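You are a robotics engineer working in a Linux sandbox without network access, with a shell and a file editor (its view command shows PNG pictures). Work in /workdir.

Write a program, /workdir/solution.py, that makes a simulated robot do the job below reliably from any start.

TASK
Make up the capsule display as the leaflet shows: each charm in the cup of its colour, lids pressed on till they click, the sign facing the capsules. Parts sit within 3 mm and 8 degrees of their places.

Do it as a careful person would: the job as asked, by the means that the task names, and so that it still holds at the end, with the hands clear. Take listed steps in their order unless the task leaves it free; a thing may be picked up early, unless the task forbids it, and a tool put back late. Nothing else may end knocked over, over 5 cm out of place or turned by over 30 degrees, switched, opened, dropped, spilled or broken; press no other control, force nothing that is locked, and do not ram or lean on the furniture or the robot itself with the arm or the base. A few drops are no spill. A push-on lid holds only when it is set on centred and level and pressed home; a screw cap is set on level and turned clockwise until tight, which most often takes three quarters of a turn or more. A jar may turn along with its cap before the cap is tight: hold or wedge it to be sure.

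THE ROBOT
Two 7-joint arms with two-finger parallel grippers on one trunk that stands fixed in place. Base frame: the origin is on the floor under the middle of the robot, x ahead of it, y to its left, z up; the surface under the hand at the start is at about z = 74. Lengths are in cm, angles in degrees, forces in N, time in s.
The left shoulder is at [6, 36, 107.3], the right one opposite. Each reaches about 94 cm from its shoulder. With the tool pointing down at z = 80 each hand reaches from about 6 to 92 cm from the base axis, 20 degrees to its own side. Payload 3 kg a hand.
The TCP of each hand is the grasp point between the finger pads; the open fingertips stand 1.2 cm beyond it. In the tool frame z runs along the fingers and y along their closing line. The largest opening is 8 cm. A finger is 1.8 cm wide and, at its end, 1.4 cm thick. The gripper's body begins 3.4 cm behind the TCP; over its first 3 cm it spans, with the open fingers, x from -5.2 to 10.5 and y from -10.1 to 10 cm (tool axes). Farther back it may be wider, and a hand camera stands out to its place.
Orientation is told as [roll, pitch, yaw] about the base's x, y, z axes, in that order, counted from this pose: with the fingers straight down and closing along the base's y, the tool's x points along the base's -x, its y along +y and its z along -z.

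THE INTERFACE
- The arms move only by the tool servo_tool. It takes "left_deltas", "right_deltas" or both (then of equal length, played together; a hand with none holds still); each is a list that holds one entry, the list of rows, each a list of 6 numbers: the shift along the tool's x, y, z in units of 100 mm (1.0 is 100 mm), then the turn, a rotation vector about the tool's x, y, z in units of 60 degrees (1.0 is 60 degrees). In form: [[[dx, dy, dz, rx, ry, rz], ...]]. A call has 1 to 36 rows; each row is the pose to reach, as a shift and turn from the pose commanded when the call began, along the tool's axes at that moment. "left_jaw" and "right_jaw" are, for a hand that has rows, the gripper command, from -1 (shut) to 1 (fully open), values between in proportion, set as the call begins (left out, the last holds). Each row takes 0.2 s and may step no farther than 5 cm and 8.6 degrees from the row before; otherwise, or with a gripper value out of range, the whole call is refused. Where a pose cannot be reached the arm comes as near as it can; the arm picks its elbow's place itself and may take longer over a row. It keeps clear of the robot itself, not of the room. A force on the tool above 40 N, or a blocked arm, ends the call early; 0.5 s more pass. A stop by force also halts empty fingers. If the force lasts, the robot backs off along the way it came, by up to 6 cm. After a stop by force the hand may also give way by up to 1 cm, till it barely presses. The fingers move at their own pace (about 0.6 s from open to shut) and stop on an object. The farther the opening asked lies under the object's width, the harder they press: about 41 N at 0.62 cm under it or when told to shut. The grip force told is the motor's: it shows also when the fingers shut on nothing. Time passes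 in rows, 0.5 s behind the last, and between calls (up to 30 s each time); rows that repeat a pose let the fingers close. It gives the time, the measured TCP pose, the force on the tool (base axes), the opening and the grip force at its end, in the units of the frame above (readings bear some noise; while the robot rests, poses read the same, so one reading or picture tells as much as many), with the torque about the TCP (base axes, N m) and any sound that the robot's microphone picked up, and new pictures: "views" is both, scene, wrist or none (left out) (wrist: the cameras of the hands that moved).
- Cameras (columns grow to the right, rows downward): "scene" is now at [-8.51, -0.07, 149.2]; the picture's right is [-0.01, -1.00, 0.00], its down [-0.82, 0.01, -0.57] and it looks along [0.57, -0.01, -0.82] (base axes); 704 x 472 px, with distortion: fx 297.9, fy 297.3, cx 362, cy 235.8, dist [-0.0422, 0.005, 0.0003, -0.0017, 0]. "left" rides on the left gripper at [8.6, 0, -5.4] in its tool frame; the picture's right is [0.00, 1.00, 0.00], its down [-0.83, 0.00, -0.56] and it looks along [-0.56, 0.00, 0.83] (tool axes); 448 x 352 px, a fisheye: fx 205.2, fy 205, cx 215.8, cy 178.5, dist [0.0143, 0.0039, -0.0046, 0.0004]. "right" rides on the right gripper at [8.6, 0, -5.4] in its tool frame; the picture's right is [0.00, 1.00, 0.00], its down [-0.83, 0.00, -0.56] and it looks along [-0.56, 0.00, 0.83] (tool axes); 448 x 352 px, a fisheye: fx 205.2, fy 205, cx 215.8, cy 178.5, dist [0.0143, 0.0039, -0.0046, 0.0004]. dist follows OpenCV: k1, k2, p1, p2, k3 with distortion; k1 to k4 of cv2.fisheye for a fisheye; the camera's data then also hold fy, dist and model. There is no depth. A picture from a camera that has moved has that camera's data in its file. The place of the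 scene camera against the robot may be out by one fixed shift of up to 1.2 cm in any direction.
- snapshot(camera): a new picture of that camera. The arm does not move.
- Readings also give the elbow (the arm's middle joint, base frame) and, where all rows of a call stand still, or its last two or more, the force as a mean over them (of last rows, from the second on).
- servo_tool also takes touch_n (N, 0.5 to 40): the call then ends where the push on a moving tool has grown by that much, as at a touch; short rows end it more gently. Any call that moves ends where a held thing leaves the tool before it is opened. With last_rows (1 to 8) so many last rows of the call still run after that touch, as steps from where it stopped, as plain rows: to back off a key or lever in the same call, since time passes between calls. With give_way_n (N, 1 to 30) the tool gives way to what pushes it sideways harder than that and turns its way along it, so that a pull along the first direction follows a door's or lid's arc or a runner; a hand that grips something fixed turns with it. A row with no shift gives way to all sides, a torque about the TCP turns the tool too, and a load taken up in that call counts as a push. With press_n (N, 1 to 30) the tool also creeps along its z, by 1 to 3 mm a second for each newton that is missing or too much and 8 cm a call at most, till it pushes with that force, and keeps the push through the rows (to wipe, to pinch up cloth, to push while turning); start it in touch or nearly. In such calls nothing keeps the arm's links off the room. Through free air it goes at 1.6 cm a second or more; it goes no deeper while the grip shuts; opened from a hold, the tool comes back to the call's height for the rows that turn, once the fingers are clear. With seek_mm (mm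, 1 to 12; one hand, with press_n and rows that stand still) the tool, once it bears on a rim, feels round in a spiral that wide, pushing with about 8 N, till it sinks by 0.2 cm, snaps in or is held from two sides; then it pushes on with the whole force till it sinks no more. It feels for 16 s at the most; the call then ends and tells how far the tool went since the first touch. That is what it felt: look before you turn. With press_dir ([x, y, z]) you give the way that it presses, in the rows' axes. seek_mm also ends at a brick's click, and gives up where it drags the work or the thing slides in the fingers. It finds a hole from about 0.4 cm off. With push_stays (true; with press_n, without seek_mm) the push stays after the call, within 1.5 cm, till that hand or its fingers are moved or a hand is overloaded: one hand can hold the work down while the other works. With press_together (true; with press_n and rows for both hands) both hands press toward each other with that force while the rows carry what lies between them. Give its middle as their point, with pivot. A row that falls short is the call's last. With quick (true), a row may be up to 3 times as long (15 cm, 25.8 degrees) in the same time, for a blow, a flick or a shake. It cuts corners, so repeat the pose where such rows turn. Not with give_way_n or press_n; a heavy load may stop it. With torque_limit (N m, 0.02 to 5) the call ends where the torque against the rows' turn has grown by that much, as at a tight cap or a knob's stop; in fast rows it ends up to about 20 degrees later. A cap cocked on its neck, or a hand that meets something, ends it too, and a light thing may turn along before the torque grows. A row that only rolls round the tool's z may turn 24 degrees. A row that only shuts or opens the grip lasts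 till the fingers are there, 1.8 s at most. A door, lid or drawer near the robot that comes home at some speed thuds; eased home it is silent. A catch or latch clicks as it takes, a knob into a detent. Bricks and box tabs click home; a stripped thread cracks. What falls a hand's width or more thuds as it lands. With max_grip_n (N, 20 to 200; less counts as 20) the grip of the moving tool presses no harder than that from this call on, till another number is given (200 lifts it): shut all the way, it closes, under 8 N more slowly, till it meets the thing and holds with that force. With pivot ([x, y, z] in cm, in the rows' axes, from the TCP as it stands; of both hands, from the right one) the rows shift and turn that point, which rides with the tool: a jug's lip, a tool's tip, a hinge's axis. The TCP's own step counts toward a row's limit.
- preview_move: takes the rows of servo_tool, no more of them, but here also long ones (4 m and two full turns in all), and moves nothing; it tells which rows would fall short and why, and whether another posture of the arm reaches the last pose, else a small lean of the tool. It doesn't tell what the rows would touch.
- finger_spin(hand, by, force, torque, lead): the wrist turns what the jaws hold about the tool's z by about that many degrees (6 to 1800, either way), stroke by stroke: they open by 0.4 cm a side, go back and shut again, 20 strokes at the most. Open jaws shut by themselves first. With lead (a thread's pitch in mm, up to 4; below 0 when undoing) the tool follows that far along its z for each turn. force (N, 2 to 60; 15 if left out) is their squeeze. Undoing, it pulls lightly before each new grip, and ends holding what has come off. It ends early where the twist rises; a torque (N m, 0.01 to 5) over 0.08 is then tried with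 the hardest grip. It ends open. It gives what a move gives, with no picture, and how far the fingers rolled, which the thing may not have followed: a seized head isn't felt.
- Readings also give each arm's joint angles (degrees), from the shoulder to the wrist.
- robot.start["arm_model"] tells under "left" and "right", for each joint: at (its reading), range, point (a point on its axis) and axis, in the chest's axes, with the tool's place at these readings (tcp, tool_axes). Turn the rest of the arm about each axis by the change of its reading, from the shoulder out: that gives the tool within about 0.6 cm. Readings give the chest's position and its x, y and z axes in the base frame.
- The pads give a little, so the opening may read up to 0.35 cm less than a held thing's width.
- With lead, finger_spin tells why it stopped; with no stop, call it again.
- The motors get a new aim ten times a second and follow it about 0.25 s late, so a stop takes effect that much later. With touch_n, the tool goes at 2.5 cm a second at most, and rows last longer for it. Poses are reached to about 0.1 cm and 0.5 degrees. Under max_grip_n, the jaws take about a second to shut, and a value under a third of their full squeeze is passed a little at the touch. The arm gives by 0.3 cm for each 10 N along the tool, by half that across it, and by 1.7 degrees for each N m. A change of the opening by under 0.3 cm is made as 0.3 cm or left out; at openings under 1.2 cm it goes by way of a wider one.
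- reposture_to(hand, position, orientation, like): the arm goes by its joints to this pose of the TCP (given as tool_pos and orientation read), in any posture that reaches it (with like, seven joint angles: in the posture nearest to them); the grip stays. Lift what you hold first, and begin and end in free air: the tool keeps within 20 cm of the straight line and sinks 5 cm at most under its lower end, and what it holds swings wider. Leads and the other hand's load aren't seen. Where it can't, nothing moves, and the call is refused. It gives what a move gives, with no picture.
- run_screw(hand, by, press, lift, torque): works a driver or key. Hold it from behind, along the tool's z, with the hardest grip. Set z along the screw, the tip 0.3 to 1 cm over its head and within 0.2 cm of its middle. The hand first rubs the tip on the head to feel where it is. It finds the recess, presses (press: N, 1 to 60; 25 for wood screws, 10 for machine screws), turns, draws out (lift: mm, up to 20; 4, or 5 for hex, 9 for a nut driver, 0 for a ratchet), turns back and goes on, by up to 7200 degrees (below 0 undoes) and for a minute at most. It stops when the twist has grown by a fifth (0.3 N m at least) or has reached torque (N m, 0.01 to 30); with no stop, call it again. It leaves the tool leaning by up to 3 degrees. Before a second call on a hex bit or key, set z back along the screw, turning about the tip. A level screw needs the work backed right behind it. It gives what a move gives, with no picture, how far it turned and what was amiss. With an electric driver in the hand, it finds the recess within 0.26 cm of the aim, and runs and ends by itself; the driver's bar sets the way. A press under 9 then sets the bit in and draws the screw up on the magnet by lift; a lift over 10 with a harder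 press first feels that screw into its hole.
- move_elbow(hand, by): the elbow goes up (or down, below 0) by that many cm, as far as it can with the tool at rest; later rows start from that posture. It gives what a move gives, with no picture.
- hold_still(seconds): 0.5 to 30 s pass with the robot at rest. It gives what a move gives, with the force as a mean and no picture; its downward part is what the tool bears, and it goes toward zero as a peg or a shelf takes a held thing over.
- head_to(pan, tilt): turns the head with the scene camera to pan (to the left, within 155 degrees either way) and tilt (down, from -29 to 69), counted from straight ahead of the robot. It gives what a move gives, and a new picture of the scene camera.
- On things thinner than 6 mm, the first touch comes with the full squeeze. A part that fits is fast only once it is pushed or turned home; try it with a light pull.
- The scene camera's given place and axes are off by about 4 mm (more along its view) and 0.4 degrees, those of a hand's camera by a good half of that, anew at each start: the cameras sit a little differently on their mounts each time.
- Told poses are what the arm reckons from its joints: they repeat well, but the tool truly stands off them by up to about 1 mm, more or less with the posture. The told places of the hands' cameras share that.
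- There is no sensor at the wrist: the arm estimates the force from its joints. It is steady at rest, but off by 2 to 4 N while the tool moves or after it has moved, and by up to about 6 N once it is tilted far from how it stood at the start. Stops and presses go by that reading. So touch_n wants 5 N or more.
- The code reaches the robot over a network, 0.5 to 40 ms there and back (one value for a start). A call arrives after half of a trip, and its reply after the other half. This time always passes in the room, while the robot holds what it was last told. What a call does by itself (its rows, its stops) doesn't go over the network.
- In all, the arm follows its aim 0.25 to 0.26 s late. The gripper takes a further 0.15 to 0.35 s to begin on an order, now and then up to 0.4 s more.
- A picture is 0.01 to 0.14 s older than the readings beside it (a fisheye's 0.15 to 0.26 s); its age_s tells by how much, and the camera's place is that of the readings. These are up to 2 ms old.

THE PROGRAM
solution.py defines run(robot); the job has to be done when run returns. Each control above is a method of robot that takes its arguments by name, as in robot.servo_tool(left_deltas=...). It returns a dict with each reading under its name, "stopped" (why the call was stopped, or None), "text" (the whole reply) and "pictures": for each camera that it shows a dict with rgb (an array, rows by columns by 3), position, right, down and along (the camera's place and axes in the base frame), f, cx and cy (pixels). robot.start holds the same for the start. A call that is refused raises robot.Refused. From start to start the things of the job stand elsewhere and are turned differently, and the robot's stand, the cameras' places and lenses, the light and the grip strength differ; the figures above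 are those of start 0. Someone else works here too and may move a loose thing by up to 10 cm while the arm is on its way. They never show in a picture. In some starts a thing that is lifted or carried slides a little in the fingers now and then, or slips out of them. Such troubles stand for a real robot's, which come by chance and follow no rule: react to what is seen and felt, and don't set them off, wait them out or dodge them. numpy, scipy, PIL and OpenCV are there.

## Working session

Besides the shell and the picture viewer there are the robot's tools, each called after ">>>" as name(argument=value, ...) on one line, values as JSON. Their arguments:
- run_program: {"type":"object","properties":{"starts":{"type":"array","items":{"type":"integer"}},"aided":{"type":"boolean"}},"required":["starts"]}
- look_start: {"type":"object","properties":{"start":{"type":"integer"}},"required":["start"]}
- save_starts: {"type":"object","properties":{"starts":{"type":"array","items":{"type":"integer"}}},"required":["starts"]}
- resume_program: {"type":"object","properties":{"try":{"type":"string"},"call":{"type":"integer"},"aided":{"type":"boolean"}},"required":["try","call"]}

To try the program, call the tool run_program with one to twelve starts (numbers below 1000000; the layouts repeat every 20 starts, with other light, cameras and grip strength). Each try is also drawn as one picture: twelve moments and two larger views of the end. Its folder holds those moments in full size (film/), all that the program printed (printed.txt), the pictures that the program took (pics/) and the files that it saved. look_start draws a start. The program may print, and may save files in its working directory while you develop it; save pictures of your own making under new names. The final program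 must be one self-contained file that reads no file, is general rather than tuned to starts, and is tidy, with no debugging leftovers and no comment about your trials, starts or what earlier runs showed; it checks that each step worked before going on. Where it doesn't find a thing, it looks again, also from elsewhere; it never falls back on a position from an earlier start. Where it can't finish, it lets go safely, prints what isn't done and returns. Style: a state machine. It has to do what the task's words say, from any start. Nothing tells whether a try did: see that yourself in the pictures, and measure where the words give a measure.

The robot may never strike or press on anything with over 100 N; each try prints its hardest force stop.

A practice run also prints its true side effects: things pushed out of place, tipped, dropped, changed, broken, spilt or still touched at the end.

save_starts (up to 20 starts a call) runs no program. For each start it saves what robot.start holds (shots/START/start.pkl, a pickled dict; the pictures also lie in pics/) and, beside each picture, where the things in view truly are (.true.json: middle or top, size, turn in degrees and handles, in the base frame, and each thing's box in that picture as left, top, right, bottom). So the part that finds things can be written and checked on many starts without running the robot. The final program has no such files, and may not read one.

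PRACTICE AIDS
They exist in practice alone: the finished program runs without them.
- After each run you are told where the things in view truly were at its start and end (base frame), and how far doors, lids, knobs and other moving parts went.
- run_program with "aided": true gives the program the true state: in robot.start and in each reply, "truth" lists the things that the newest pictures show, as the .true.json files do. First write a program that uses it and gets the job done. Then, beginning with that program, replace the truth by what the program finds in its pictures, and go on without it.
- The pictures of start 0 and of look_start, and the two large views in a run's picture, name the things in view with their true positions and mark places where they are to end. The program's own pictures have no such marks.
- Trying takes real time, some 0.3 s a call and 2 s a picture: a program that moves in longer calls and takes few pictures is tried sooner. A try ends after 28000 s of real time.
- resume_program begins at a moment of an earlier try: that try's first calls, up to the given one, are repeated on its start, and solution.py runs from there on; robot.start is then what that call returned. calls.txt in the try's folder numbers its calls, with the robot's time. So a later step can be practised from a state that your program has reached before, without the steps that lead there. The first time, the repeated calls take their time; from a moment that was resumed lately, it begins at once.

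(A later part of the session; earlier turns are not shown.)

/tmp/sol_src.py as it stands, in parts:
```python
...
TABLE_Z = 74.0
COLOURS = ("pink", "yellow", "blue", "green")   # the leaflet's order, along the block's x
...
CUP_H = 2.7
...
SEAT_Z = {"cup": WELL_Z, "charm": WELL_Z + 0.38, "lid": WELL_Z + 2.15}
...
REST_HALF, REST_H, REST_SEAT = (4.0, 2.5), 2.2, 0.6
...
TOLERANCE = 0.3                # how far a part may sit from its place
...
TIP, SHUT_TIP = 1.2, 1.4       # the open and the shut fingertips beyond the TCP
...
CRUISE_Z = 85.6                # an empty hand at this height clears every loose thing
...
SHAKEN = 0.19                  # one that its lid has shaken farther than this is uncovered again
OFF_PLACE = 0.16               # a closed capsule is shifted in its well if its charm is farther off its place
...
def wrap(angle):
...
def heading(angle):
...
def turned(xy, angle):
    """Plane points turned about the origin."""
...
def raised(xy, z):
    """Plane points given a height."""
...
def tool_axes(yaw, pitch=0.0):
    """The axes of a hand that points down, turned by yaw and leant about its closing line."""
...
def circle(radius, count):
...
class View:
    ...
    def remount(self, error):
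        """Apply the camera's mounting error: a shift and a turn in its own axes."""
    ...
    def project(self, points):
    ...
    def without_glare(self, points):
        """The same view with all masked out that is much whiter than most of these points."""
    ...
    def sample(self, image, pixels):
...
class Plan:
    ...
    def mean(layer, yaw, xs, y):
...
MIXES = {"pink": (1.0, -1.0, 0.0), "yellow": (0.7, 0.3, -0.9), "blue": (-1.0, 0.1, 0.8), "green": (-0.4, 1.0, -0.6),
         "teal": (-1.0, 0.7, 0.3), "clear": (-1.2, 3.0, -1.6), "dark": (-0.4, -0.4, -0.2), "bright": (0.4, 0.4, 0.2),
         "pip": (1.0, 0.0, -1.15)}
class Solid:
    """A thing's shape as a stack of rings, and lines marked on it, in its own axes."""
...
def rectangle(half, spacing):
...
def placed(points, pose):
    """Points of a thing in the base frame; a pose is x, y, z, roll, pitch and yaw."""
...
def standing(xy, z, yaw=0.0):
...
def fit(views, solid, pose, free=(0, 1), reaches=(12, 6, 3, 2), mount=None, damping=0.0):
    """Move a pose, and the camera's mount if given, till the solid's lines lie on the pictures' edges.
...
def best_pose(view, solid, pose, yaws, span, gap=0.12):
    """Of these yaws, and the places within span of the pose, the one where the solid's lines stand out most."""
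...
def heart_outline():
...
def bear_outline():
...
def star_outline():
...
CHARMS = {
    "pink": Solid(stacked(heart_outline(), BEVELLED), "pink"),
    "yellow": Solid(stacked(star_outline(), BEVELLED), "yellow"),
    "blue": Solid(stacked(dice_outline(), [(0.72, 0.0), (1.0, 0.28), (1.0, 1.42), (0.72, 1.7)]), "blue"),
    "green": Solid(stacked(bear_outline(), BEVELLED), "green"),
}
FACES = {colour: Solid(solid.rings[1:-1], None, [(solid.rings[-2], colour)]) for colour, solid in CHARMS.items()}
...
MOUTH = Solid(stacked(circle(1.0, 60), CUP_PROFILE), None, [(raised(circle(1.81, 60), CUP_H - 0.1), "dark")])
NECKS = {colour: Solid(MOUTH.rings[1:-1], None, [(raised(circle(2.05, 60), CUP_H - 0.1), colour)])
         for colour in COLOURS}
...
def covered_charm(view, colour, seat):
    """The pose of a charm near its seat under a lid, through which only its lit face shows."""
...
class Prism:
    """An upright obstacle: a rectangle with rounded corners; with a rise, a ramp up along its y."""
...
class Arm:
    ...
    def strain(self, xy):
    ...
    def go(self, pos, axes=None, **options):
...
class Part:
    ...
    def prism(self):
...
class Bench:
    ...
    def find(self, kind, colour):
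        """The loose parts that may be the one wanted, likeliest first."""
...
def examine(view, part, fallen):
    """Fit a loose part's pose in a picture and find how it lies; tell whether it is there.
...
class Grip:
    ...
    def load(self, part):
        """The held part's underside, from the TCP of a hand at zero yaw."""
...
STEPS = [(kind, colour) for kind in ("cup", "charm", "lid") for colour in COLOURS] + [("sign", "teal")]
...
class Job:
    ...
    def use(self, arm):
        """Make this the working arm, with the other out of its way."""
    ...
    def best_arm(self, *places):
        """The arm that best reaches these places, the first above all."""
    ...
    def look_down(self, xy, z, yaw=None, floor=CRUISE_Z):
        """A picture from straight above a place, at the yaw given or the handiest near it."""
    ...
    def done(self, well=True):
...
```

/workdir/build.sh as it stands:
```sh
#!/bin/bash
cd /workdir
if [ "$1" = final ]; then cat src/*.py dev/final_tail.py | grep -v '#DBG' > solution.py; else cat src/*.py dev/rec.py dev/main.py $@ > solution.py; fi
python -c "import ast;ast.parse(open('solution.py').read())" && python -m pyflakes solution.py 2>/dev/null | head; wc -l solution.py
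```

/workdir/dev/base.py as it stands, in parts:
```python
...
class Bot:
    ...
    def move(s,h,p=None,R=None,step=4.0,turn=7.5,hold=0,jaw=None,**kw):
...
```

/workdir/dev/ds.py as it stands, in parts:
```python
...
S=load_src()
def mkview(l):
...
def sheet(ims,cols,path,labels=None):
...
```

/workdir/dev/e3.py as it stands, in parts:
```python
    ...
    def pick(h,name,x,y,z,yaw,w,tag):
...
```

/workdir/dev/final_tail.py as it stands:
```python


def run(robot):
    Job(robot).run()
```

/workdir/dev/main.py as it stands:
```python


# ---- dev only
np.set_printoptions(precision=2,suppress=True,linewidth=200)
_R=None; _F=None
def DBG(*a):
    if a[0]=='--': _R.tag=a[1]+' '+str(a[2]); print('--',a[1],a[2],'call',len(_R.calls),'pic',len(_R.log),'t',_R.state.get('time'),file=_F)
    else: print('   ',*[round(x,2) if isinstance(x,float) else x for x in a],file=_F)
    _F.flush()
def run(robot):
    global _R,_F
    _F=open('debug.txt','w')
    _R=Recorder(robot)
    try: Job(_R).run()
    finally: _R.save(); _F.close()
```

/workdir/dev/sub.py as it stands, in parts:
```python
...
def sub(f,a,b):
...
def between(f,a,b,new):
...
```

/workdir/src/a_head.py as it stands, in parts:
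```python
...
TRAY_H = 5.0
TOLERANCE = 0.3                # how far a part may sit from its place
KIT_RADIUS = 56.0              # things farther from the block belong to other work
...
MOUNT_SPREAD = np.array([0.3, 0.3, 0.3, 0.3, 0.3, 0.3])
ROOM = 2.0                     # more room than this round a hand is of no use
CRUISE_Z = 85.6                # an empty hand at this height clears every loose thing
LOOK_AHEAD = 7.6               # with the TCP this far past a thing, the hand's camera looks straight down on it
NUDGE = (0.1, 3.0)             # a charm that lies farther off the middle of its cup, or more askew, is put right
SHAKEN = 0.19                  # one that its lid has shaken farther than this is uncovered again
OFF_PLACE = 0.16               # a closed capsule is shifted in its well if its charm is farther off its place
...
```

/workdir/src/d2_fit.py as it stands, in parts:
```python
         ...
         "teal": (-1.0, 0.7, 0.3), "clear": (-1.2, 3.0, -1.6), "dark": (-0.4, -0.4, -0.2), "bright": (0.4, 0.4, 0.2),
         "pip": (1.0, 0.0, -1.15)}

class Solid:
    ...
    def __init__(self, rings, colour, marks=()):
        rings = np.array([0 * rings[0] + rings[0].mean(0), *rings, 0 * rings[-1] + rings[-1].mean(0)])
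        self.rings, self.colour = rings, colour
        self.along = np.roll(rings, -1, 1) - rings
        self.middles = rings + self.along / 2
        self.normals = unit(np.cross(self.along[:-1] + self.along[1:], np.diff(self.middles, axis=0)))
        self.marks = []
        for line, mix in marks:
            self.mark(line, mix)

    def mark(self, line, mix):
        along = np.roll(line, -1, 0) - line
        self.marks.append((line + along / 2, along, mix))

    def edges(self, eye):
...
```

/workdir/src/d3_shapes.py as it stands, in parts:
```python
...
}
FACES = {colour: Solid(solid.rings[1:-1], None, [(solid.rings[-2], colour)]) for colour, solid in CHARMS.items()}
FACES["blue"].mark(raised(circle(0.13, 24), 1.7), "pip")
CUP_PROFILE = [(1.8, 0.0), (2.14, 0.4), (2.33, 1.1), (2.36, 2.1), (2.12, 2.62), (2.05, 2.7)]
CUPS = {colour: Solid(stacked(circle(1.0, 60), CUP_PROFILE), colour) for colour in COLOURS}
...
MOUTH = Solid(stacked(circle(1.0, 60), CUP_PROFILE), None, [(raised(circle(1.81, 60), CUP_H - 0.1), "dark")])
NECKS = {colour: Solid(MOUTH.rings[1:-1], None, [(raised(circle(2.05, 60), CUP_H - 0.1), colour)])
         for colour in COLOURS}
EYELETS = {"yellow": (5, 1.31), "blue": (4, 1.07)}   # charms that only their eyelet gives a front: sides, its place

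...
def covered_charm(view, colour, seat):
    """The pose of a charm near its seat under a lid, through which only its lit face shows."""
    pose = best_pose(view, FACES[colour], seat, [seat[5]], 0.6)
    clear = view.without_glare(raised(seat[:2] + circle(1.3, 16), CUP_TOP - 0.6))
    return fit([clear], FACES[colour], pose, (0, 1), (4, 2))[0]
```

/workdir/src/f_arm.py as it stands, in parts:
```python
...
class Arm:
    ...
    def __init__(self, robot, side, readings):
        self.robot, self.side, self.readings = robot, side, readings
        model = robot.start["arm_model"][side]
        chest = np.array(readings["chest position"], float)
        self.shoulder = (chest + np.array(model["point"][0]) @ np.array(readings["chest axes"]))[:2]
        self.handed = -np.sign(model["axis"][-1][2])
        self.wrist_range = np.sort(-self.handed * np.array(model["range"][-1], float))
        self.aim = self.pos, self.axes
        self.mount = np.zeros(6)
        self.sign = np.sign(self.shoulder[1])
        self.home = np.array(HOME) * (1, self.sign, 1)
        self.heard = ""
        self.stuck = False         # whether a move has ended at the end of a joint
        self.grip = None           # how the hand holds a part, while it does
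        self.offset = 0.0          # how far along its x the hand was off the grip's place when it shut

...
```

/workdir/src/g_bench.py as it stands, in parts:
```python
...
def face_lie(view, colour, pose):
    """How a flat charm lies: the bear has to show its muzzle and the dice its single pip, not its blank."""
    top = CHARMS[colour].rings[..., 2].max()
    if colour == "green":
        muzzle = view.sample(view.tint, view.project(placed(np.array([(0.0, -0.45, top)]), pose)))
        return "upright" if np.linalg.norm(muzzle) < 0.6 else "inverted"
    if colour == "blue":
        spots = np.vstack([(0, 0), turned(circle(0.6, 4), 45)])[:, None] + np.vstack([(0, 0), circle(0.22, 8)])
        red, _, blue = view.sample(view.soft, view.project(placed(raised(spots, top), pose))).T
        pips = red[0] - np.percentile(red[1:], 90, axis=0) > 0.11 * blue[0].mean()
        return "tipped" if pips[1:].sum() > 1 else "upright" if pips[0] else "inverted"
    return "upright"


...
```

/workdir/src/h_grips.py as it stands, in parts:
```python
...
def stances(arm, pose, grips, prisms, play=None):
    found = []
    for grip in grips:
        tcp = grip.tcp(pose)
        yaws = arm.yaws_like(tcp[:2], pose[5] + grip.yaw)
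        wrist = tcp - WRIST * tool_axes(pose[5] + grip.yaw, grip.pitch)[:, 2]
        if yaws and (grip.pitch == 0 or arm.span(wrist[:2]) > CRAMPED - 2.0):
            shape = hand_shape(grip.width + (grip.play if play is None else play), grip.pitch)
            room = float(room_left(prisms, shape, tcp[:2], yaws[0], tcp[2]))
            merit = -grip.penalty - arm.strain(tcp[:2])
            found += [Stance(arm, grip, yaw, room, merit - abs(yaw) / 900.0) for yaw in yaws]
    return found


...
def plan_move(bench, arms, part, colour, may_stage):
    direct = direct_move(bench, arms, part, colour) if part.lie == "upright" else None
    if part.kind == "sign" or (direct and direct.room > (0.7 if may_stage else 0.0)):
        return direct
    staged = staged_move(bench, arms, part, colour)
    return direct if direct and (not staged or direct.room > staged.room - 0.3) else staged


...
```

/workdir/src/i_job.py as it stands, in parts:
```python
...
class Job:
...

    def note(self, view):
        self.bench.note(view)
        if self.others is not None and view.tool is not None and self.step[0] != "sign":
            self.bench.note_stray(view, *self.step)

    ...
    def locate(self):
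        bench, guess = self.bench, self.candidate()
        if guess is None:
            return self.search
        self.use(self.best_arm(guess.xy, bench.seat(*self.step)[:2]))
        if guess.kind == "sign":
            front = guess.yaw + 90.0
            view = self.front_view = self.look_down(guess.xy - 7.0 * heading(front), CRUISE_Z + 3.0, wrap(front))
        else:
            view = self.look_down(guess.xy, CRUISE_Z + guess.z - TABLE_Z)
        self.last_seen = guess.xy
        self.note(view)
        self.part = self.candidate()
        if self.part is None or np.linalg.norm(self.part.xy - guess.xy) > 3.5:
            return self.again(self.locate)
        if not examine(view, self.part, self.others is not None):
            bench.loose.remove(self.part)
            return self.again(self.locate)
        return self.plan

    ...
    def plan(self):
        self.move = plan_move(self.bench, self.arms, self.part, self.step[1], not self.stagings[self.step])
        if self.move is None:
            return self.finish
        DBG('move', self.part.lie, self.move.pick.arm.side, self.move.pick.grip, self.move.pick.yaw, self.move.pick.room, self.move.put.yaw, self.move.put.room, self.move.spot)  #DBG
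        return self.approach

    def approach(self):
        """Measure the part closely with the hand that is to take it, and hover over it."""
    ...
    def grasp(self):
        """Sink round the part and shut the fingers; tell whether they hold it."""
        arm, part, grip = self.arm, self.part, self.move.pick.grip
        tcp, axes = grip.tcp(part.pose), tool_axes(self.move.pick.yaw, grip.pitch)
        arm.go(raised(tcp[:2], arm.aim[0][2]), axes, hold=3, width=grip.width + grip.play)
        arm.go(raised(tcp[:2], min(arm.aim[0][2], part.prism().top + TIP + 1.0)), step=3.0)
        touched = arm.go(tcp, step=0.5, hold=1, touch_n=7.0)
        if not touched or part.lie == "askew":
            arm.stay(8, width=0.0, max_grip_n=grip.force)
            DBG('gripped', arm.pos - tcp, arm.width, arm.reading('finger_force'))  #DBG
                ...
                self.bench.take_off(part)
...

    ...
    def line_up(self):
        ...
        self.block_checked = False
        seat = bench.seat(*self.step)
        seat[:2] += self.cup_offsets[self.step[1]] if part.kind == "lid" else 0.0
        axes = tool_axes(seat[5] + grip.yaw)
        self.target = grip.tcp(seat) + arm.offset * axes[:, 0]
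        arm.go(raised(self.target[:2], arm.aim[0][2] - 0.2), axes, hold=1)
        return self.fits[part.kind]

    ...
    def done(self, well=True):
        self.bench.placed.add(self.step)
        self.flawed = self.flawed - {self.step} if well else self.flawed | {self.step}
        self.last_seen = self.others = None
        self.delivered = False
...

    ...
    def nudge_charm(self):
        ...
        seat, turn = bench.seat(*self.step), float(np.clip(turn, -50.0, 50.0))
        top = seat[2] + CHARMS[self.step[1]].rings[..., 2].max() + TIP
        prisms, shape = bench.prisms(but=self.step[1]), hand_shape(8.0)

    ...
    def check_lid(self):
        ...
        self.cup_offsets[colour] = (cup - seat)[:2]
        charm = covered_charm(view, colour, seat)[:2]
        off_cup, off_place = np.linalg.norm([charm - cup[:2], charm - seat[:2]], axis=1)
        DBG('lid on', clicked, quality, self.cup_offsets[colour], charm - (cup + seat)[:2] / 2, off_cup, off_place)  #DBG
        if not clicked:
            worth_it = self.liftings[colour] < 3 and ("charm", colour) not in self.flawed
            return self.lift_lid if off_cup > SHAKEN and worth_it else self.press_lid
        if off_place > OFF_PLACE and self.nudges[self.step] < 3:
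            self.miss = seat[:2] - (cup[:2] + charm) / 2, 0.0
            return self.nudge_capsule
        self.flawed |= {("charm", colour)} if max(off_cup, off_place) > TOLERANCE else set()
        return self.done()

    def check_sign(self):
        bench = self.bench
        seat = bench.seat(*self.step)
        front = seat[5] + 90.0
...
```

View /workdir/v/a.png

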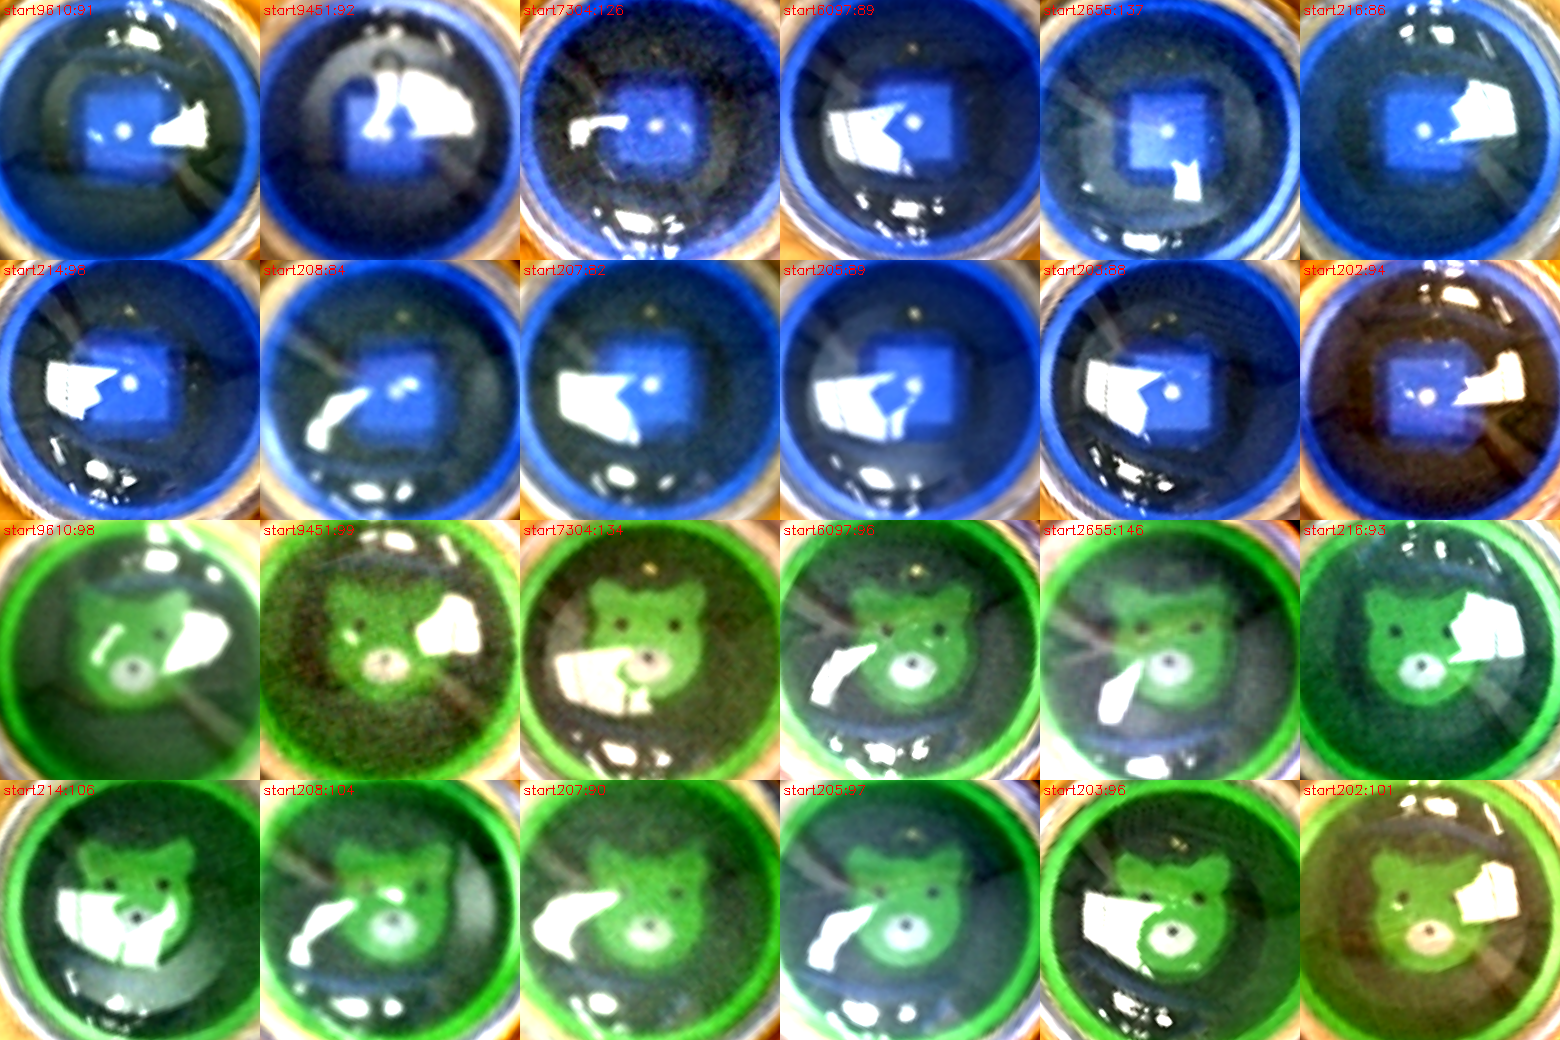

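```bash
cd /workdir/dev && cat > t_cv2.py <<'E'
from ds import *
S.DBG=lambda *a:None
D=pickle.load(open('cov.pkl','rb')); OFF=dict(pink=-0.09,yellow=0.12,blue=0,green=0.05)
ims=[];lab=[]
for col in S.COLOURS:
  A=[]
  for n,c,l,m,t,cup,b in D[::-1]:
    if c!=col: continue
    v=mkview(l).remount(m); top=S.CHARMS[c].rings[...,2].max()
    pose=S.standing(np.array(t['centre'][:2])-S.turned((0,OFF[c]),t['yaw']),S.SEAT_Z['charm'],t['yaw'])
    pose=S.covered_charm(v,c,pose)
    g=np.linspace(-1.6,1.6,480); X,Y=np.meshgrid(g,-g); P=S.placed(np.dstack([X,Y,0*X+top]).reshape(-1,3),pose)
    im=v.sample(v.rgb.astype(np.float32),v.project(P).reshape(480,480,2)); im=(im-np.percentile(im,5))*170/(np.percentile(im,80)-np.percentile(im,5))
    A.append(im)
  im=np.clip(np.median(A,0),0,255).astype(np.uint8).copy()
  for k in range(-3,4):
    for j in range(-3,4): cv2.circle(im,(int(239.5+k*75),int(239.5+j*75)),1,(255,255,255),-1)
  for p,_,_ in S.FACES[col].marks:
    for q in p: cv2.circle(im,(int(239.5+q[0]*150),int(239.5-q[1]*150)),1,(255,0,0),-1)
  ims.append(im); lab.append(col)
sheet(ims,4,'/workdir/v/a.png',lab)
E
python t_cv2.py
```

```text
(no output)
```

View /workdir/v/a.png

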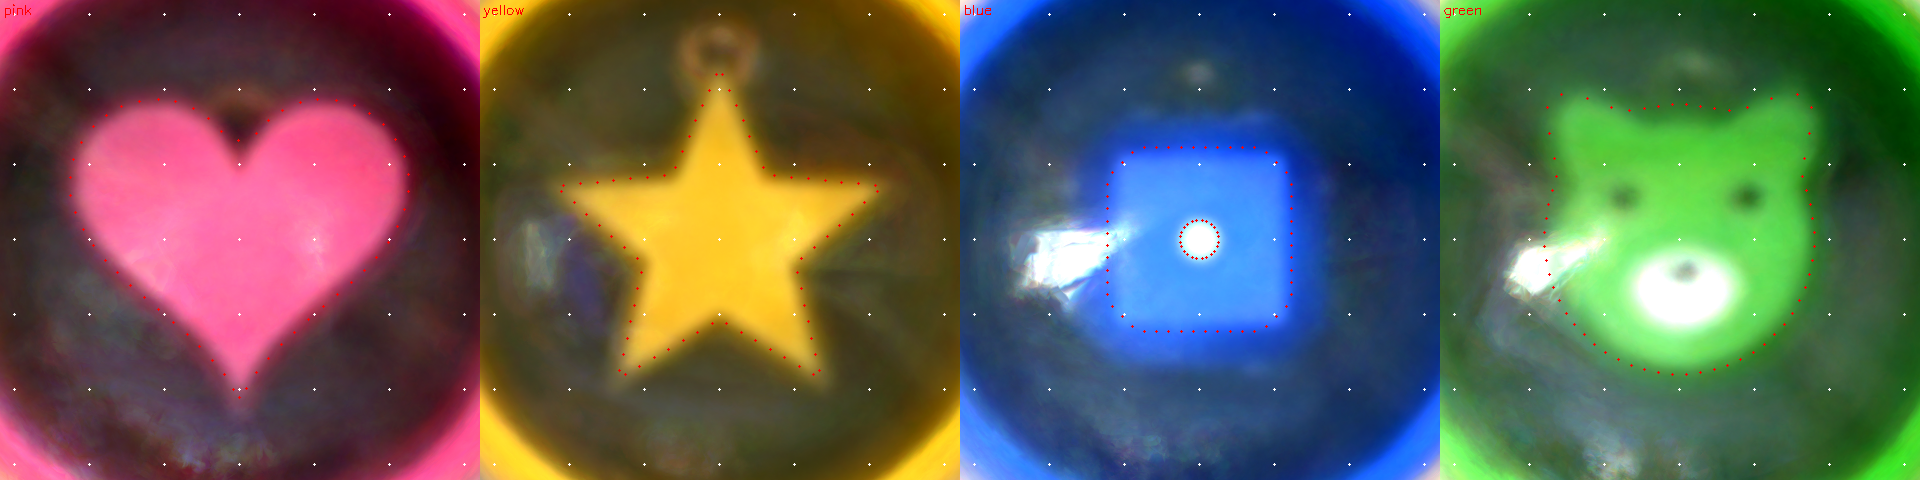

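```bash
cd /workdir/dev && cat > t_cov3.py <<'E'
from ds import *
np.set_printoptions(precision=2,suppress=True,linewidth=200)
S.DBG=lambda *a:None
D=pickle.load(open('cov.pkl','rb')); OFF=dict(pink=-0.09,yellow=0.12,blue=0,green=0.05)
V=[]
for n,c,l,m,t,cup,b in D:
    v=mkview(l).remount(m); cp=S.fit([v],S.NECKS[c],S.standing(cup['centre'],S.WELL_Z),(0,1),(5,3,2))[0]; V.append((v,cp))
def trial(label,c0,F,yaw=np.arange(-24,25,4.),reaches=(3,2),show=False,gap=0.12,glare=True,shift=0):
    R=[]
    for (n,c,l,m,t,cup,b),(v,cp) in zip(D,V):
        if c!=c0: continue
        seat=S.standing(cp,S.SEAT_Z['charm'],b['yaw']+shift)
        pose=S.best_pose(v,F,seat,seat[5]+np.array(yaw),0.6,gap)
        clear=v.without_glare(S.raised(seat[:2]+S.circle(1.3,16),S.CUP_TOP-0.6)) if glare else v
        p,q=S.fit([clear],F,pose,(0,1,5),reaches)
        true=np.array(t['centre'][:2])-S.turned((0,OFF[c]),t['yaw'])-cup['centre'][:2]
        e=S.turned(p[:2]-cp[:2]-true,-b['yaw'])
        R.append((*e,S.wrap(p[5]-t['yaw']),S.wrap(pose[5]-t['yaw']),q))
        if show and (np.linalg.norm(e)>0.17 or abs(R[-1][2])>3.5): print('   ',n,c,np.array(R[-1]))
    r=np.array(R); print(label,c0,len(r),'mean',r.mean(0),'std',r.std(0),'max',np.abs(r).max(0),'n>3.5',np.sum(abs(r[:,2])>3.5))
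def face(c,marks): return S.Solid(S.CHARMS[c].rings[1:-1],None,marks)
def bear(r=0.83,e=0.42,w=12.):
    a=np.arange(0,360,5.0); return S.raised(S.heading(a)*(r+e*np.exp(-((np.abs(a-90)-42)/w)**2))[:,None],1.3)
if __name__=='__main__':
    for c in ('pink','yellow'): trial('old',c,S.FACES[c],show=True)
    for mix in ((-1,0.1,0.8),(-1,0.5,0.5),(-1,1,0),(-1,0.6,0.6),(-0.5,0.5,0.5)):
        S.MIXES['x']=mix
        trial(mix,'blue',face('blue',[(S.raised(S.rectangle((0.57,0.57),0.08),1.7),'x'),(S.raised(S.circle(0.13,24),1.7),'pip')]))
    S.MIXES['muz']=(1,-0.8,0); S.MIXES['eye']=(0.4,-1,0.6)
    out=(bear(),'green'); muz=(S.raised(S.circle(1,24)*(0.36,0.28)+(0,-0.33),1.3),'muz'); eyes=[(S.raised(S.circle(0.09,10)+(x,0.28),1.3),'eye') for x in(-0.42,0.42)]
    trial('out','green',face('green',[out])); trial('out+muz','green',face('green',[out,muz])); trial('all','green',face('green',[out,muz]+eyes)); trial('out+eyes','green',face('green',[out]+eyes))
E
python t_cov3.py
```

```text
old pink 71 mean [-0.01  0.02 -0.18  0.24  0.88] std [0.04 0.04 0.98 0.83 0.07] max [0.09 0.1  2.75 2.   1.  ] n>3.5 0
old yellow 109 mean [-0.    0.01  0.09 -0.11  0.83] std [0.05 0.05 0.53 0.84 0.07] max [0.15 0.14 1.41 3.   0.96] n>3.5 0
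(-1, 0.1, 0.8) blue 77 mean [0.01 0.01 2.6  3.49 0.81] std [0.04 0.04 6.32 6.56 0.09] max [ 0.12  0.12 37.04 26.    0.97] n>3.5 15
(-1, 0.5, 0.5) blue 77 mean [0.01 0.01 1.44 2.71 0.85] std [0.04 0.04 3.34 4.43 0.09] max [ 0.12  0.11 26.52 24.    1.  ] n>3.5 7
(-1, 1, 0) blue 77 mean [0.01 0.   2.39 3.23 0.57] std [0.04 0.04 5.85 7.42 0.18] max [ 0.11  0.11 26.63 24.    0.95] n>3.5 25
(-1, 0.6, 0.6) blue 77 mean [0.01 0.01 0.69 1.42 0.94] std [0.04 0.04 1.12 3.25 0.06] max [ 0.11  0.1   3.24 13.    1.  ] n>3.5 0
(-0.5, 0.5, 0.5) blue 77 mean [ 0.01  0.   -0.95 -4.25  0.93] std [ 0.04  0.04  4.36 11.95  0.09] max [ 0.11  0.1  29.25 31.    1.  ] n>3.5 7
out green 77 mean [-0.01 -0.03  0.94  0.34  0.79] std [0.05 0.04 2.73 2.57 0.08] max [0.11 0.1  6.74 7.   0.97] n>3.5 19
out+muz green 77 mean [-0.01 -0.01  0.96  0.6   0.82] std [0.05 0.04 1.76 2.3  0.08] max [0.11 0.09 5.46 9.   0.97] n>3.5 5
all green 77 mean [-0.01 -0.01  0.2   0.08  0.82] std [0.04 0.04 1.26 2.46 0.08] max [0.1  0.09 3.71 8.   0.97] n>3.5 2
out+eyes green 77 mean [-0.01 -0.02 -0.07  0.03  0.79] std [0.04 0.04 1.74 2.82 0.08] max [0.11 0.1  4.24 7.   0.97] n>3.5 5
```

```bash
cd /workdir/dev && cat > t_cov4.py <<'E'
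from t_cov3 import *
for mix in ((-1,0.6,0.6),(-1,0.7,0.5),(-1,0.55,0.7),(-1,0.65,0.65),(-1,0.8,0.45)):
  for re_ in ((3,2),(3,2,2)):
    S.MIXES['x']=mix
    trial((mix,re_),'blue',face('blue',[(S.raised(S.rectangle((0.57,0.57),0.08),1.7),'x'),(S.raised(S.circle(0.13,24),1.7),'pip')]),reaches=re_)
S.MIXES['eye']=(0.4,-1,0.6)
eyes=[(S.raised(S.circle(0.09,12)+(x,0.28),1.3),'eye') for x in(-0.42,0.42)]
for r,e in ((0.83,0.42),(0.85,0.37),(0.81,0.40)):
  for mz in ((1,-0.8,0),'pink','pip'):
    S.MIXES['muz']=S.MIXES.get(mz,mz)
    muz=(S.raised(S.circle(1,24)*(0.36,0.28)+(0,-0.33),1.3),'muz')
    trial((r,e,mz),'green',face('green',[(bear(r,e),'green'),muz]+eyes),reaches=(3,2,2))
muz=(S.raised(S.circle(1,24)*(0.36,0.28)+(0,-0.33),1.3),'pink')
for sc in (0.84,0.86,0.88):
  trial(sc,'green',face('green',[(S.raised(S.bear_outline()*sc,1.3),'green'),muz]+eyes),reaches=(3,2,2))
  trial((sc,'dark'),'green',face('green',[(S.raised(S.bear_outline()*sc,1.3),'green'),muz]+[(p,'dark') for p,_ in eyes]),reaches=(3,2,2))
for c in ('pink','yellow'): trial('old',c,S.FACES[c],reaches=(3,2,2))
E
python t_cov4.py
```

```text
((-1, 0.6, 0.6), (3, 2)) blue 77 mean [0.01 0.01 0.69 1.42 0.94] std [0.04 0.04 1.12 3.25 0.06] max [ 0.11  0.1   3.24 13.    1.  ] n>3.5 0
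((-1, 0.6, 0.6), (3, 2, 2)) blue 77 mean [0.01 0.01 0.66 1.42 0.94] std [0.04 0.04 1.08 3.25 0.06] max [ 0.11  0.1   3.19 13.    1.  ] n>3.5 0
((-1, 0.7, 0.5), (3, 2)) blue 77 mean [0.01 0.   0.68 1.26 0.94] std [0.04 0.04 1.14 3.17 0.07] max [0.11 0.1  3.32 9.   1.  ] n>3.5 0
((-1, 0.7, 0.5), (3, 2, 2)) blue 77 mean [0.01 0.01 0.67 1.26 0.93] std [0.04 0.04 1.13 3.17 0.07] max [0.11 0.1  3.37 9.   1.  ] n>3.5 0
((-1, 0.55, 0.7), (3, 2)) blue 77 mean [0.01 0.01 0.62 1.26 0.95] std [0.04 0.04 1.02 3.3  0.06] max [ 0.11  0.1   3.06 13.    1.  ] n>3.5 0
((-1, 0.55, 0.7), (3, 2, 2)) blue 77 mean [0.01 0.01 0.61 1.26 0.95] std [0.04 0.04 1.01 3.3  0.06] max [ 0.11  0.1   3.18 13.    1.  ] n>3.5 0
((-1, 0.65, 0.65), (3, 2)) blue 77 mean [0.01 0.   0.48 0.17 0.95] std [0.04 0.04 1.19 5.24 0.06] max [ 0.11  0.1   5.43 24.    1.  ] n>3.5 1
((-1, 0.65, 0.65), (3, 2, 2)) blue 77 mean [0.01 0.   0.55 0.17 0.95] std [0.04 0.04 0.98 5.24 0.06] max [ 0.11  0.1   3.18 24.    1.  ] n>3.5 0
((-1, 0.8, 0.45), (3, 2)) blue 77 mean [ 0.01  0.    0.09 -0.82  0.93] std [0.04 0.04 3.28 5.99 0.09] max [ 0.11  0.1  23.52 24.    1.  ] n>3.5 2
((-1, 0.8, 0.45), (3, 2, 2)) blue 77 mean [ 0.01  0.    0.35 -0.82  0.94] std [0.04 0.04 2.15 5.99 0.07] max [ 0.11  0.1  14.75 24.    1.  ] n>3.5 2
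(0.83, 0.42, (1, -0.8, 0)) green 77 mean [-0.01 -0.01  0.1   0.13  0.82] std [0.04 0.04 1.24 2.29 0.09] max [0.1  0.09 4.26 7.   0.97] n>3.5 1
(0.83, 0.42, 'pink') green 77 mean [-0.01 -0.01  0.09 -0.03  0.81] std [0.04 0.04 1.26 2.31 0.09] max [0.1  0.09 4.31 7.   0.97] n>3.5 1
(0.83, 0.42, 'pip') green 77 mean [-0.01 -0.03 -0.48 -0.81  0.61] std [0.06 0.06 8.09 8.14 0.11] max [ 0.24  0.32 39.75 25.    0.95] n>3.5 9
(0.85, 0.37, (1, -0.8, 0)) green 77 mean [-0.01 -0.01  0.19  0.13  0.82] std [0.04 0.04 1.3  2.24 0.07] max [0.1  0.09 3.73 7.   0.96] n>3.5 1
(0.85, 0.37, 'pink') green 77 mean [-0.01 -0.01  0.13  0.03  0.82] std [0.04 0.04 1.34 2.31 0.08] max [0.11 0.08 3.73 7.   0.96] n>3.5 1
(0.85, 0.37, 'pip') green 77 mean [-0.01 -0.02 -0.49 -1.06  0.61] std [0.06 0.05 8.43 7.79 0.11] max [ 0.25  0.22 39.59 25.    0.9 ] n>3.5 14
(0.81, 0.4, (1, -0.8, 0)) green 77 mean [-0.01 -0.01 -0.17  0.13  0.76] std [0.05 0.04 1.7  2.29 0.08] max [0.1  0.1  4.76 7.   0.93] n>3.5 2
(0.81, 0.4, 'pink') green 77 mean [-0.01 -0.01 -0.21 -0.03  0.75] std [0.05 0.04 1.7  2.31 0.08] max [0.1  0.1  4.76 7.   0.92] n>3.5 2
(0.81, 0.4, 'pip') green 77 mean [ 0.   -0.03 -0.58 -1.01  0.55] std [0.09 0.05 8.15 8.51 0.1 ] max [ 0.62  0.16 38.45 25.    0.86] n>3.5 17
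0.84 green 77 mean [-0.01 -0.01 -0.21 -0.03  0.78] std [0.05 0.04 1.55 2.31 0.08] max [0.1  0.09 3.8  7.   0.93] n>3.5 1
(0.84, 'dark') green 77 mean [-0.01 -0.01  0.32 -1.17  0.78] std [0.05 0.04 1.75 4.55 0.08] max [ 0.1   0.09  4.83 14.    0.92] n>3.5 2
0.86 green 77 mean [-0.01 -0.01  0.01 -0.03  0.82] std [0.04 0.04 1.32 2.31 0.08] max [0.1  0.09 3.41 7.   0.94] n>3.5 0
(0.86, 'dark') green 77 mean [-0.01 -0.01  0.29 -1.12  0.81] std [0.04 0.04 1.31 4.63 0.08] max [ 0.11  0.09  2.88 14.    0.98] n>3.5 0
0.88 green 77 mean [-0.01 -0.    0.09  0.03  0.81] std [0.04 0.04 1.17 2.31 0.07] max [0.11 0.08 3.14 7.   0.95] n>3.5 0
(0.88, 'dark') green 77 mean [-0.01 -0.01  0.18 -1.12  0.81] std [0.04 0.04 1.07 4.63 0.08] max [ 0.11  0.08  2.68 14.    0.96] n>3.5 0
old pink 71 mean [-0.01  0.02 -0.19  0.24  0.88] std [0.04 0.04 0.98 0.83 0.07] max [0.09 0.1  2.72 2.   1.  ] n>3.5 0
old yellow 109 mean [-0.    0.01  0.09 -0.11  0.83] std [0.05 0.05 0.54 0.84 0.07] max [0.15 0.14 1.39 3.   0.96] n>3.5 0
```

```bash
cd /workdir/dev && cat > ed.py <<'E'
from sub import *
sub('d2_fit','''         "pip": (1.0, 0.0, -1.15)}''','''         "pip": (1.0, 0.0, -1.15), "azure": (-1.0, 0.57, 0.67), "lemon": (-0.1, 0.8, -1.0)}''')
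sub('d2_fit','''        self.marks = []
        for line, mix in marks:
            self.mark(line, mix)

    def mark(self, line, mix):
        along = np.roll(line, -1, 0) - line
        self.marks.append((line + along / 2, along, mix))
''','''        self.marks = [((np.roll(line, -1, 0) + line) / 2, np.roll(line, -1, 0) - line, mix) for line, mix in marks]
''')
between('d3_shapes','FACES = {','CUP_PROFILE =','''FACE_LINES = {   # what shows of each charm's face through a lid
    "pink": [(0.92 * heart_outline(), "pink")],
    "yellow": [(0.92 * star_outline(), "yellow")],
    "blue": [(rectangle((0.57, 0.57), 0.08), "azure"), (circle(0.13, 24), "pip")],
    "green": [(0.88 * bear_outline(), "green"), (circle(1.0, 24) * (0.36, 0.28) - (0.0, 0.33), "pink"),
              *((circle(0.09, 12) + (x, 0.28), "pink") for x in (-0.42, 0.42))],
}
FACES = {colour: Solid(solid.rings[1:-1], None, [(raised(line, solid.top), mix) for line, mix in FACE_LINES[colour]])
         for colour, solid in CHARMS.items()}
''')
sub('d2_fit','''        self.rings, self.colour = rings, colour
''','''        self.rings, self.colour, self.top = rings, colour, rings[..., 2].max()
''')
between('d3_shapes','NECKS = {','EYELETS =','''NECKS = {colour: Solid(MOUTH.rings[1:-1], None, [(raised(circle(radius, 60), CUP_H - 0.1), mix)])
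         for colour, radius, mix in zip(COLOURS, (2.05, 2.07, 2.05, 2.05), ("pink", "lemon", "blue", "green"))}
''')
sub('d3_shapes','''seat, [seat[5]], 0.6)''','''seat, seat[5] + np.arange(-24, 25, 4.0), 0.6)''')
sub('d3_shapes','''pose, (0, 1), (4, 2))[0]''','''pose, (0, 1, 5), (3, 2, 2))[0]''')
sub('g_bench','CHARMS[colour].rings[..., 2].max()','CHARMS[colour].top')
sub('i_job','CHARMS[self.step[1]].rings[..., 2].max()','CHARMS[self.step[1]].top')
between('i_job','        charm = covered_charm(view, colour, seat)[:2]','    def check_sign','''        charm = covered_charm(view, colour, seat)
        off_cup, off_place = np.linalg.norm([(charm - cup)[:2], (charm - seat)[:2]], axis=1)
        askew = abs(charm[5] - seat[5])
        DBG('lid on', clicked, quality, self.cup_offsets[colour], (charm - (cup + seat) / 2)[:2], off_cup, off_place, charm[5] - seat[5])  #DBG
        if not clicked:
            worth_it = self.liftings[colour] < 3 and ("charm", colour) not in self.flawed
            return self.lift_lid if worth_it and (off_cup > SHAKEN[0] or askew > SHAKEN[1]) else self.press_lid
        if off_place > OFF_PLACE and self.nudges[self.step] < 3:
            self.miss = (seat - (cup + charm) / 2)[:2], 0.0
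            return self.nudge_capsule
        if max(off_cup, off_place) > TOLERANCE[0] or askew > TOLERANCE[1]:
            self.flawed.add(("charm", colour))
        return self.done()

''')
sub('a_head','''TOLERANCE = 0.3                # how far a part may sit from its place''','''TOLERANCE = (0.3, 8.0)         # how far a part may sit from its place, and how much askew''')
sub('a_head','''SHAKEN = 0.19                  # one that its lid has shaken farther than this is uncovered again''','''SHAKEN = (0.19, 5.0)           # one that its lid has shaken farther than this is uncovered again''')
sub('a_head','''ROOM = 2.0                     # more room than this round a hand is of no use
''','''ROOM = 2.0                     # more room than this round a hand is of no use
TIGHT = 0.7                    # with less room than this a hand has to feel its way
''')
# tight places
sub('f_arm','''        self.offset = 0.0 ''','''        self.snags = []            # places, yaws and pitches at which the hand met something on its way down
        self.offset = 0.0 ''')
sub('h_grips','''            merit = -grip.penalty - arm.strain(tcp[:2])
''','''            room -= 0.4 * sum(np.linalg.norm(xy - tcp[:2]) < 1.0 and abs(wrap(yaw - yaws[0])) < 25.0
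                              for xy, yaw, pitch in arm.snags if pitch == grip.pitch)
            merit = min(room - TIGHT, 0.0) - grip.penalty - arm.strain(tcp[:2])
''')
sub('h_grips','direct.room > (0.7 if may_stage else 0.0)','direct.room > TIGHT * may_stage')
sub('h_grips','''direct.room > staged.room - 0.3)''','''direct.room > min(staged.room, max(staged.room - 0.3, 0.0)))''')
sub('i_job','''        if guess.kind == "sign":
            front = guess.yaw + 90.0
            view = self.front_view = self.look_down(guess.xy - 7.0 * heading(front), CRUISE_Z + 3.0, wrap(front))
''','''        if guess.kind == "sign":
            view = self.front_view = self.look_at_face(guess.pose)
''')
sub('i_job','''    def note(self, view):
        self.bench.note(view)
''','''    def look_at_face(self, sign, ahead=7.0, lift=3.0):
        """A picture from before and above a sign at this pose."""
        return self.look_down(sign[:2] - ahead * heading(sign[5] + 90.0), CRUISE_Z + lift, wrap(sign[5] + 90.0))

    def note(self, view):
        self.bench.note(view)
''')
sub('i_job','''        seat = bench.seat(*self.step)
        front = seat[5] + 90.0
        bench.placed.add(self.step)
        view = self.look_down(seat[:2] - 8.0 * heading(front), CRUISE_Z + 4.0, wrap(front))
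''','''        bench.placed.add(self.step)
        view = self.look_at_face(bench.seat(*self.step), 8.0, 4.0)
''')
sub('i_job','''        return self.approach

''','''        near = [sign for sign in self.bench.find(*STEPS[-1]) if np.linalg.norm(sign.xy - self.part.xy) < 17.0]
        return self.gauge_sign if self.move.pick.room < TIGHT and any(sign.doubt for sign in near) else self.approach

    def gauge_sign(self):
        """Measure the sign closely, to learn how much room it really leaves."""
        sign = self.bench.find(*STEPS[-1])[0]
        self.use(self.best_arm(sign.xy))
        if not examine(self.look_at_face(sign.pose), sign, False):
            return self.approach
        self.bench.rest = Prism(sign.xy, TABLE_Z + REST_H, sign.yaw, REST_HALF, 0.2)
        return self.plan

''')
sub('i_job','''        arm, part, grip = self.arm, self.part, self.move.pick.grip
        tcp, axes = grip.tcp(part.pose), tool_axes(self.move.pick.yaw, grip.pitch)
        arm.go(raised(tcp[:2], arm.aim[0][2]), axes, hold=3, width=grip.width + grip.play)
        arm.go(raised(tcp[:2], min(arm.aim[0][2], part.prism().top + TIP + 1.0)), step=3.0)
        touched = arm.go(tcp, step=0.5, hold=1, touch_n=7.0)
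        if not touched or part.lie == "askew":
''','''        arm, part, pick, grip = self.arm, self.part, self.move.pick, self.move.pick.grip
        tcp, axes = grip.tcp(part.pose), tool_axes(pick.yaw, grip.pitch)
        arm.go(raised(tcp[:2], arm.aim[0][2]), axes, hold=3, width=grip.width + grip.play)
        if pick.room > TIGHT:
            arm.go(raised(tcp[:2], min(arm.aim[0][2], part.prism().top + TIP + 1.0)), step=3.0)
        if arm.go(tcp, step=0.5, hold=1, touch_n=7.0) and part.lie != "askew":
            arm.snags.append((tcp[:2], pick.yaw, grip.pitch))
        else:
''')
E
cat sub.py; python ed.py && cd .. && ./build.sh dev/e_end.py && cd dev && python - <<'E'
from t_cov3 import *
for c in S.COLOURS: trial('new',c,S.FACES[c],reaches=(3,2,2),show=True)
for c in S.COLOURS:
    a=np.array([S.fit([v],S.NECKS[c],S.standing(d[5]['centre'],S.WELL_Z),(0,1),(5,3,2))[1] for d,(v,cp) in zip(D,V) if d[1]==c]); print(c,np.percentile(a,[0,5,50]))
E
```

```text
def _p(f): return '/workdir/src/'+f+('' if f.endswith('.py') else '.py')
def sub(f,a,b):
    f=_p(f); s=open(f).read(); assert s.count(a)==1,(f,s.count(a),a); open(f,'w').write(s.replace(a,b))
def between(f,a,b,new):
    f=_p(f); s=open(f).read(); assert s.count(a)==1,(f,s.count(a),a); i=s.index(a); j=s.index(b,i); open(f,'w').write(s[:i]+new+s[j:])
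2087 solution.py
new pink 71 mean [-0.01  0.02 -0.19  0.24  0.88] std [0.04 0.04 0.98 0.83 0.07] max [0.09 0.1  2.72 2.   1.  ] n>3.5 0
new yellow 109 mean [-0.    0.01  0.08 -0.04  0.83] std [0.05 0.05 0.55 0.85 0.06] max [0.12 0.12 1.38 4.   0.96] n>3.5 0
new blue 77 mean [0.01 0.01 0.62 1.16 0.95] std [0.04 0.04 1.02 3.34 0.06] max [ 0.11  0.1   3.17 13.    1.  ] n>3.5 0
new green 77 mean [-0.01 -0.    0.08  0.03  0.81] std [0.04 0.04 1.11 2.13 0.08] max [0.1  0.08 2.42 5.   0.93] n>3.5 0
pink [0.73 0.91 0.98]
yellow [0.75 0.81 0.93]
blue [1. 1. 1.]
green [0.92 0.97 1.  ]
```

```bash
cd /workdir && ./build.sh && python dev/lint.py
```

```text
2075 solution.py
unused globals ['truth_prisms', '_time']
View [] set(); Plan [] set(); Solid [] set(); Prism [] set(); Relief [] set(); Setback [] set(); Arm [] set(); Part [] set(); Bench [] set(); Grip [] set(); Stance [] set(); Move [] set(); Job [] set(); Recorder [] set(); 
long 1565 182 DBG('move', self.part.lie, self.move.pick.arm.side, self.move.pick.gri
long 1735 122 DBG('down', self.arm.pos - self.target, self.arm.readings['stopped'] i
long 1804 125 DBG('probe', arm.pos - beside, arm.reading('force'), sign_offset(arm.l
long 1955 143 DBG('lid on', clicked, quality, self.cup_offsets[colour], (charm - (cu
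long 2036 157 s._r=robot; s.start=robot.start; s.Refused=robot.Refused; s.log=[]; s.
long 2044 185 s.log.append(dict(tag=s.tag,cam=cam,pic=pic,call=len(s.calls),truth=re
long 2049 127 _pickle.dump((s.start,[(n,k,{a:b for a,b in r.items() if a!='pictures'
long 2067 139 if a[0]=='--': _R.tag=a[1]+' '+str(a[2]); print('--',a[1],a[2],'call',
```

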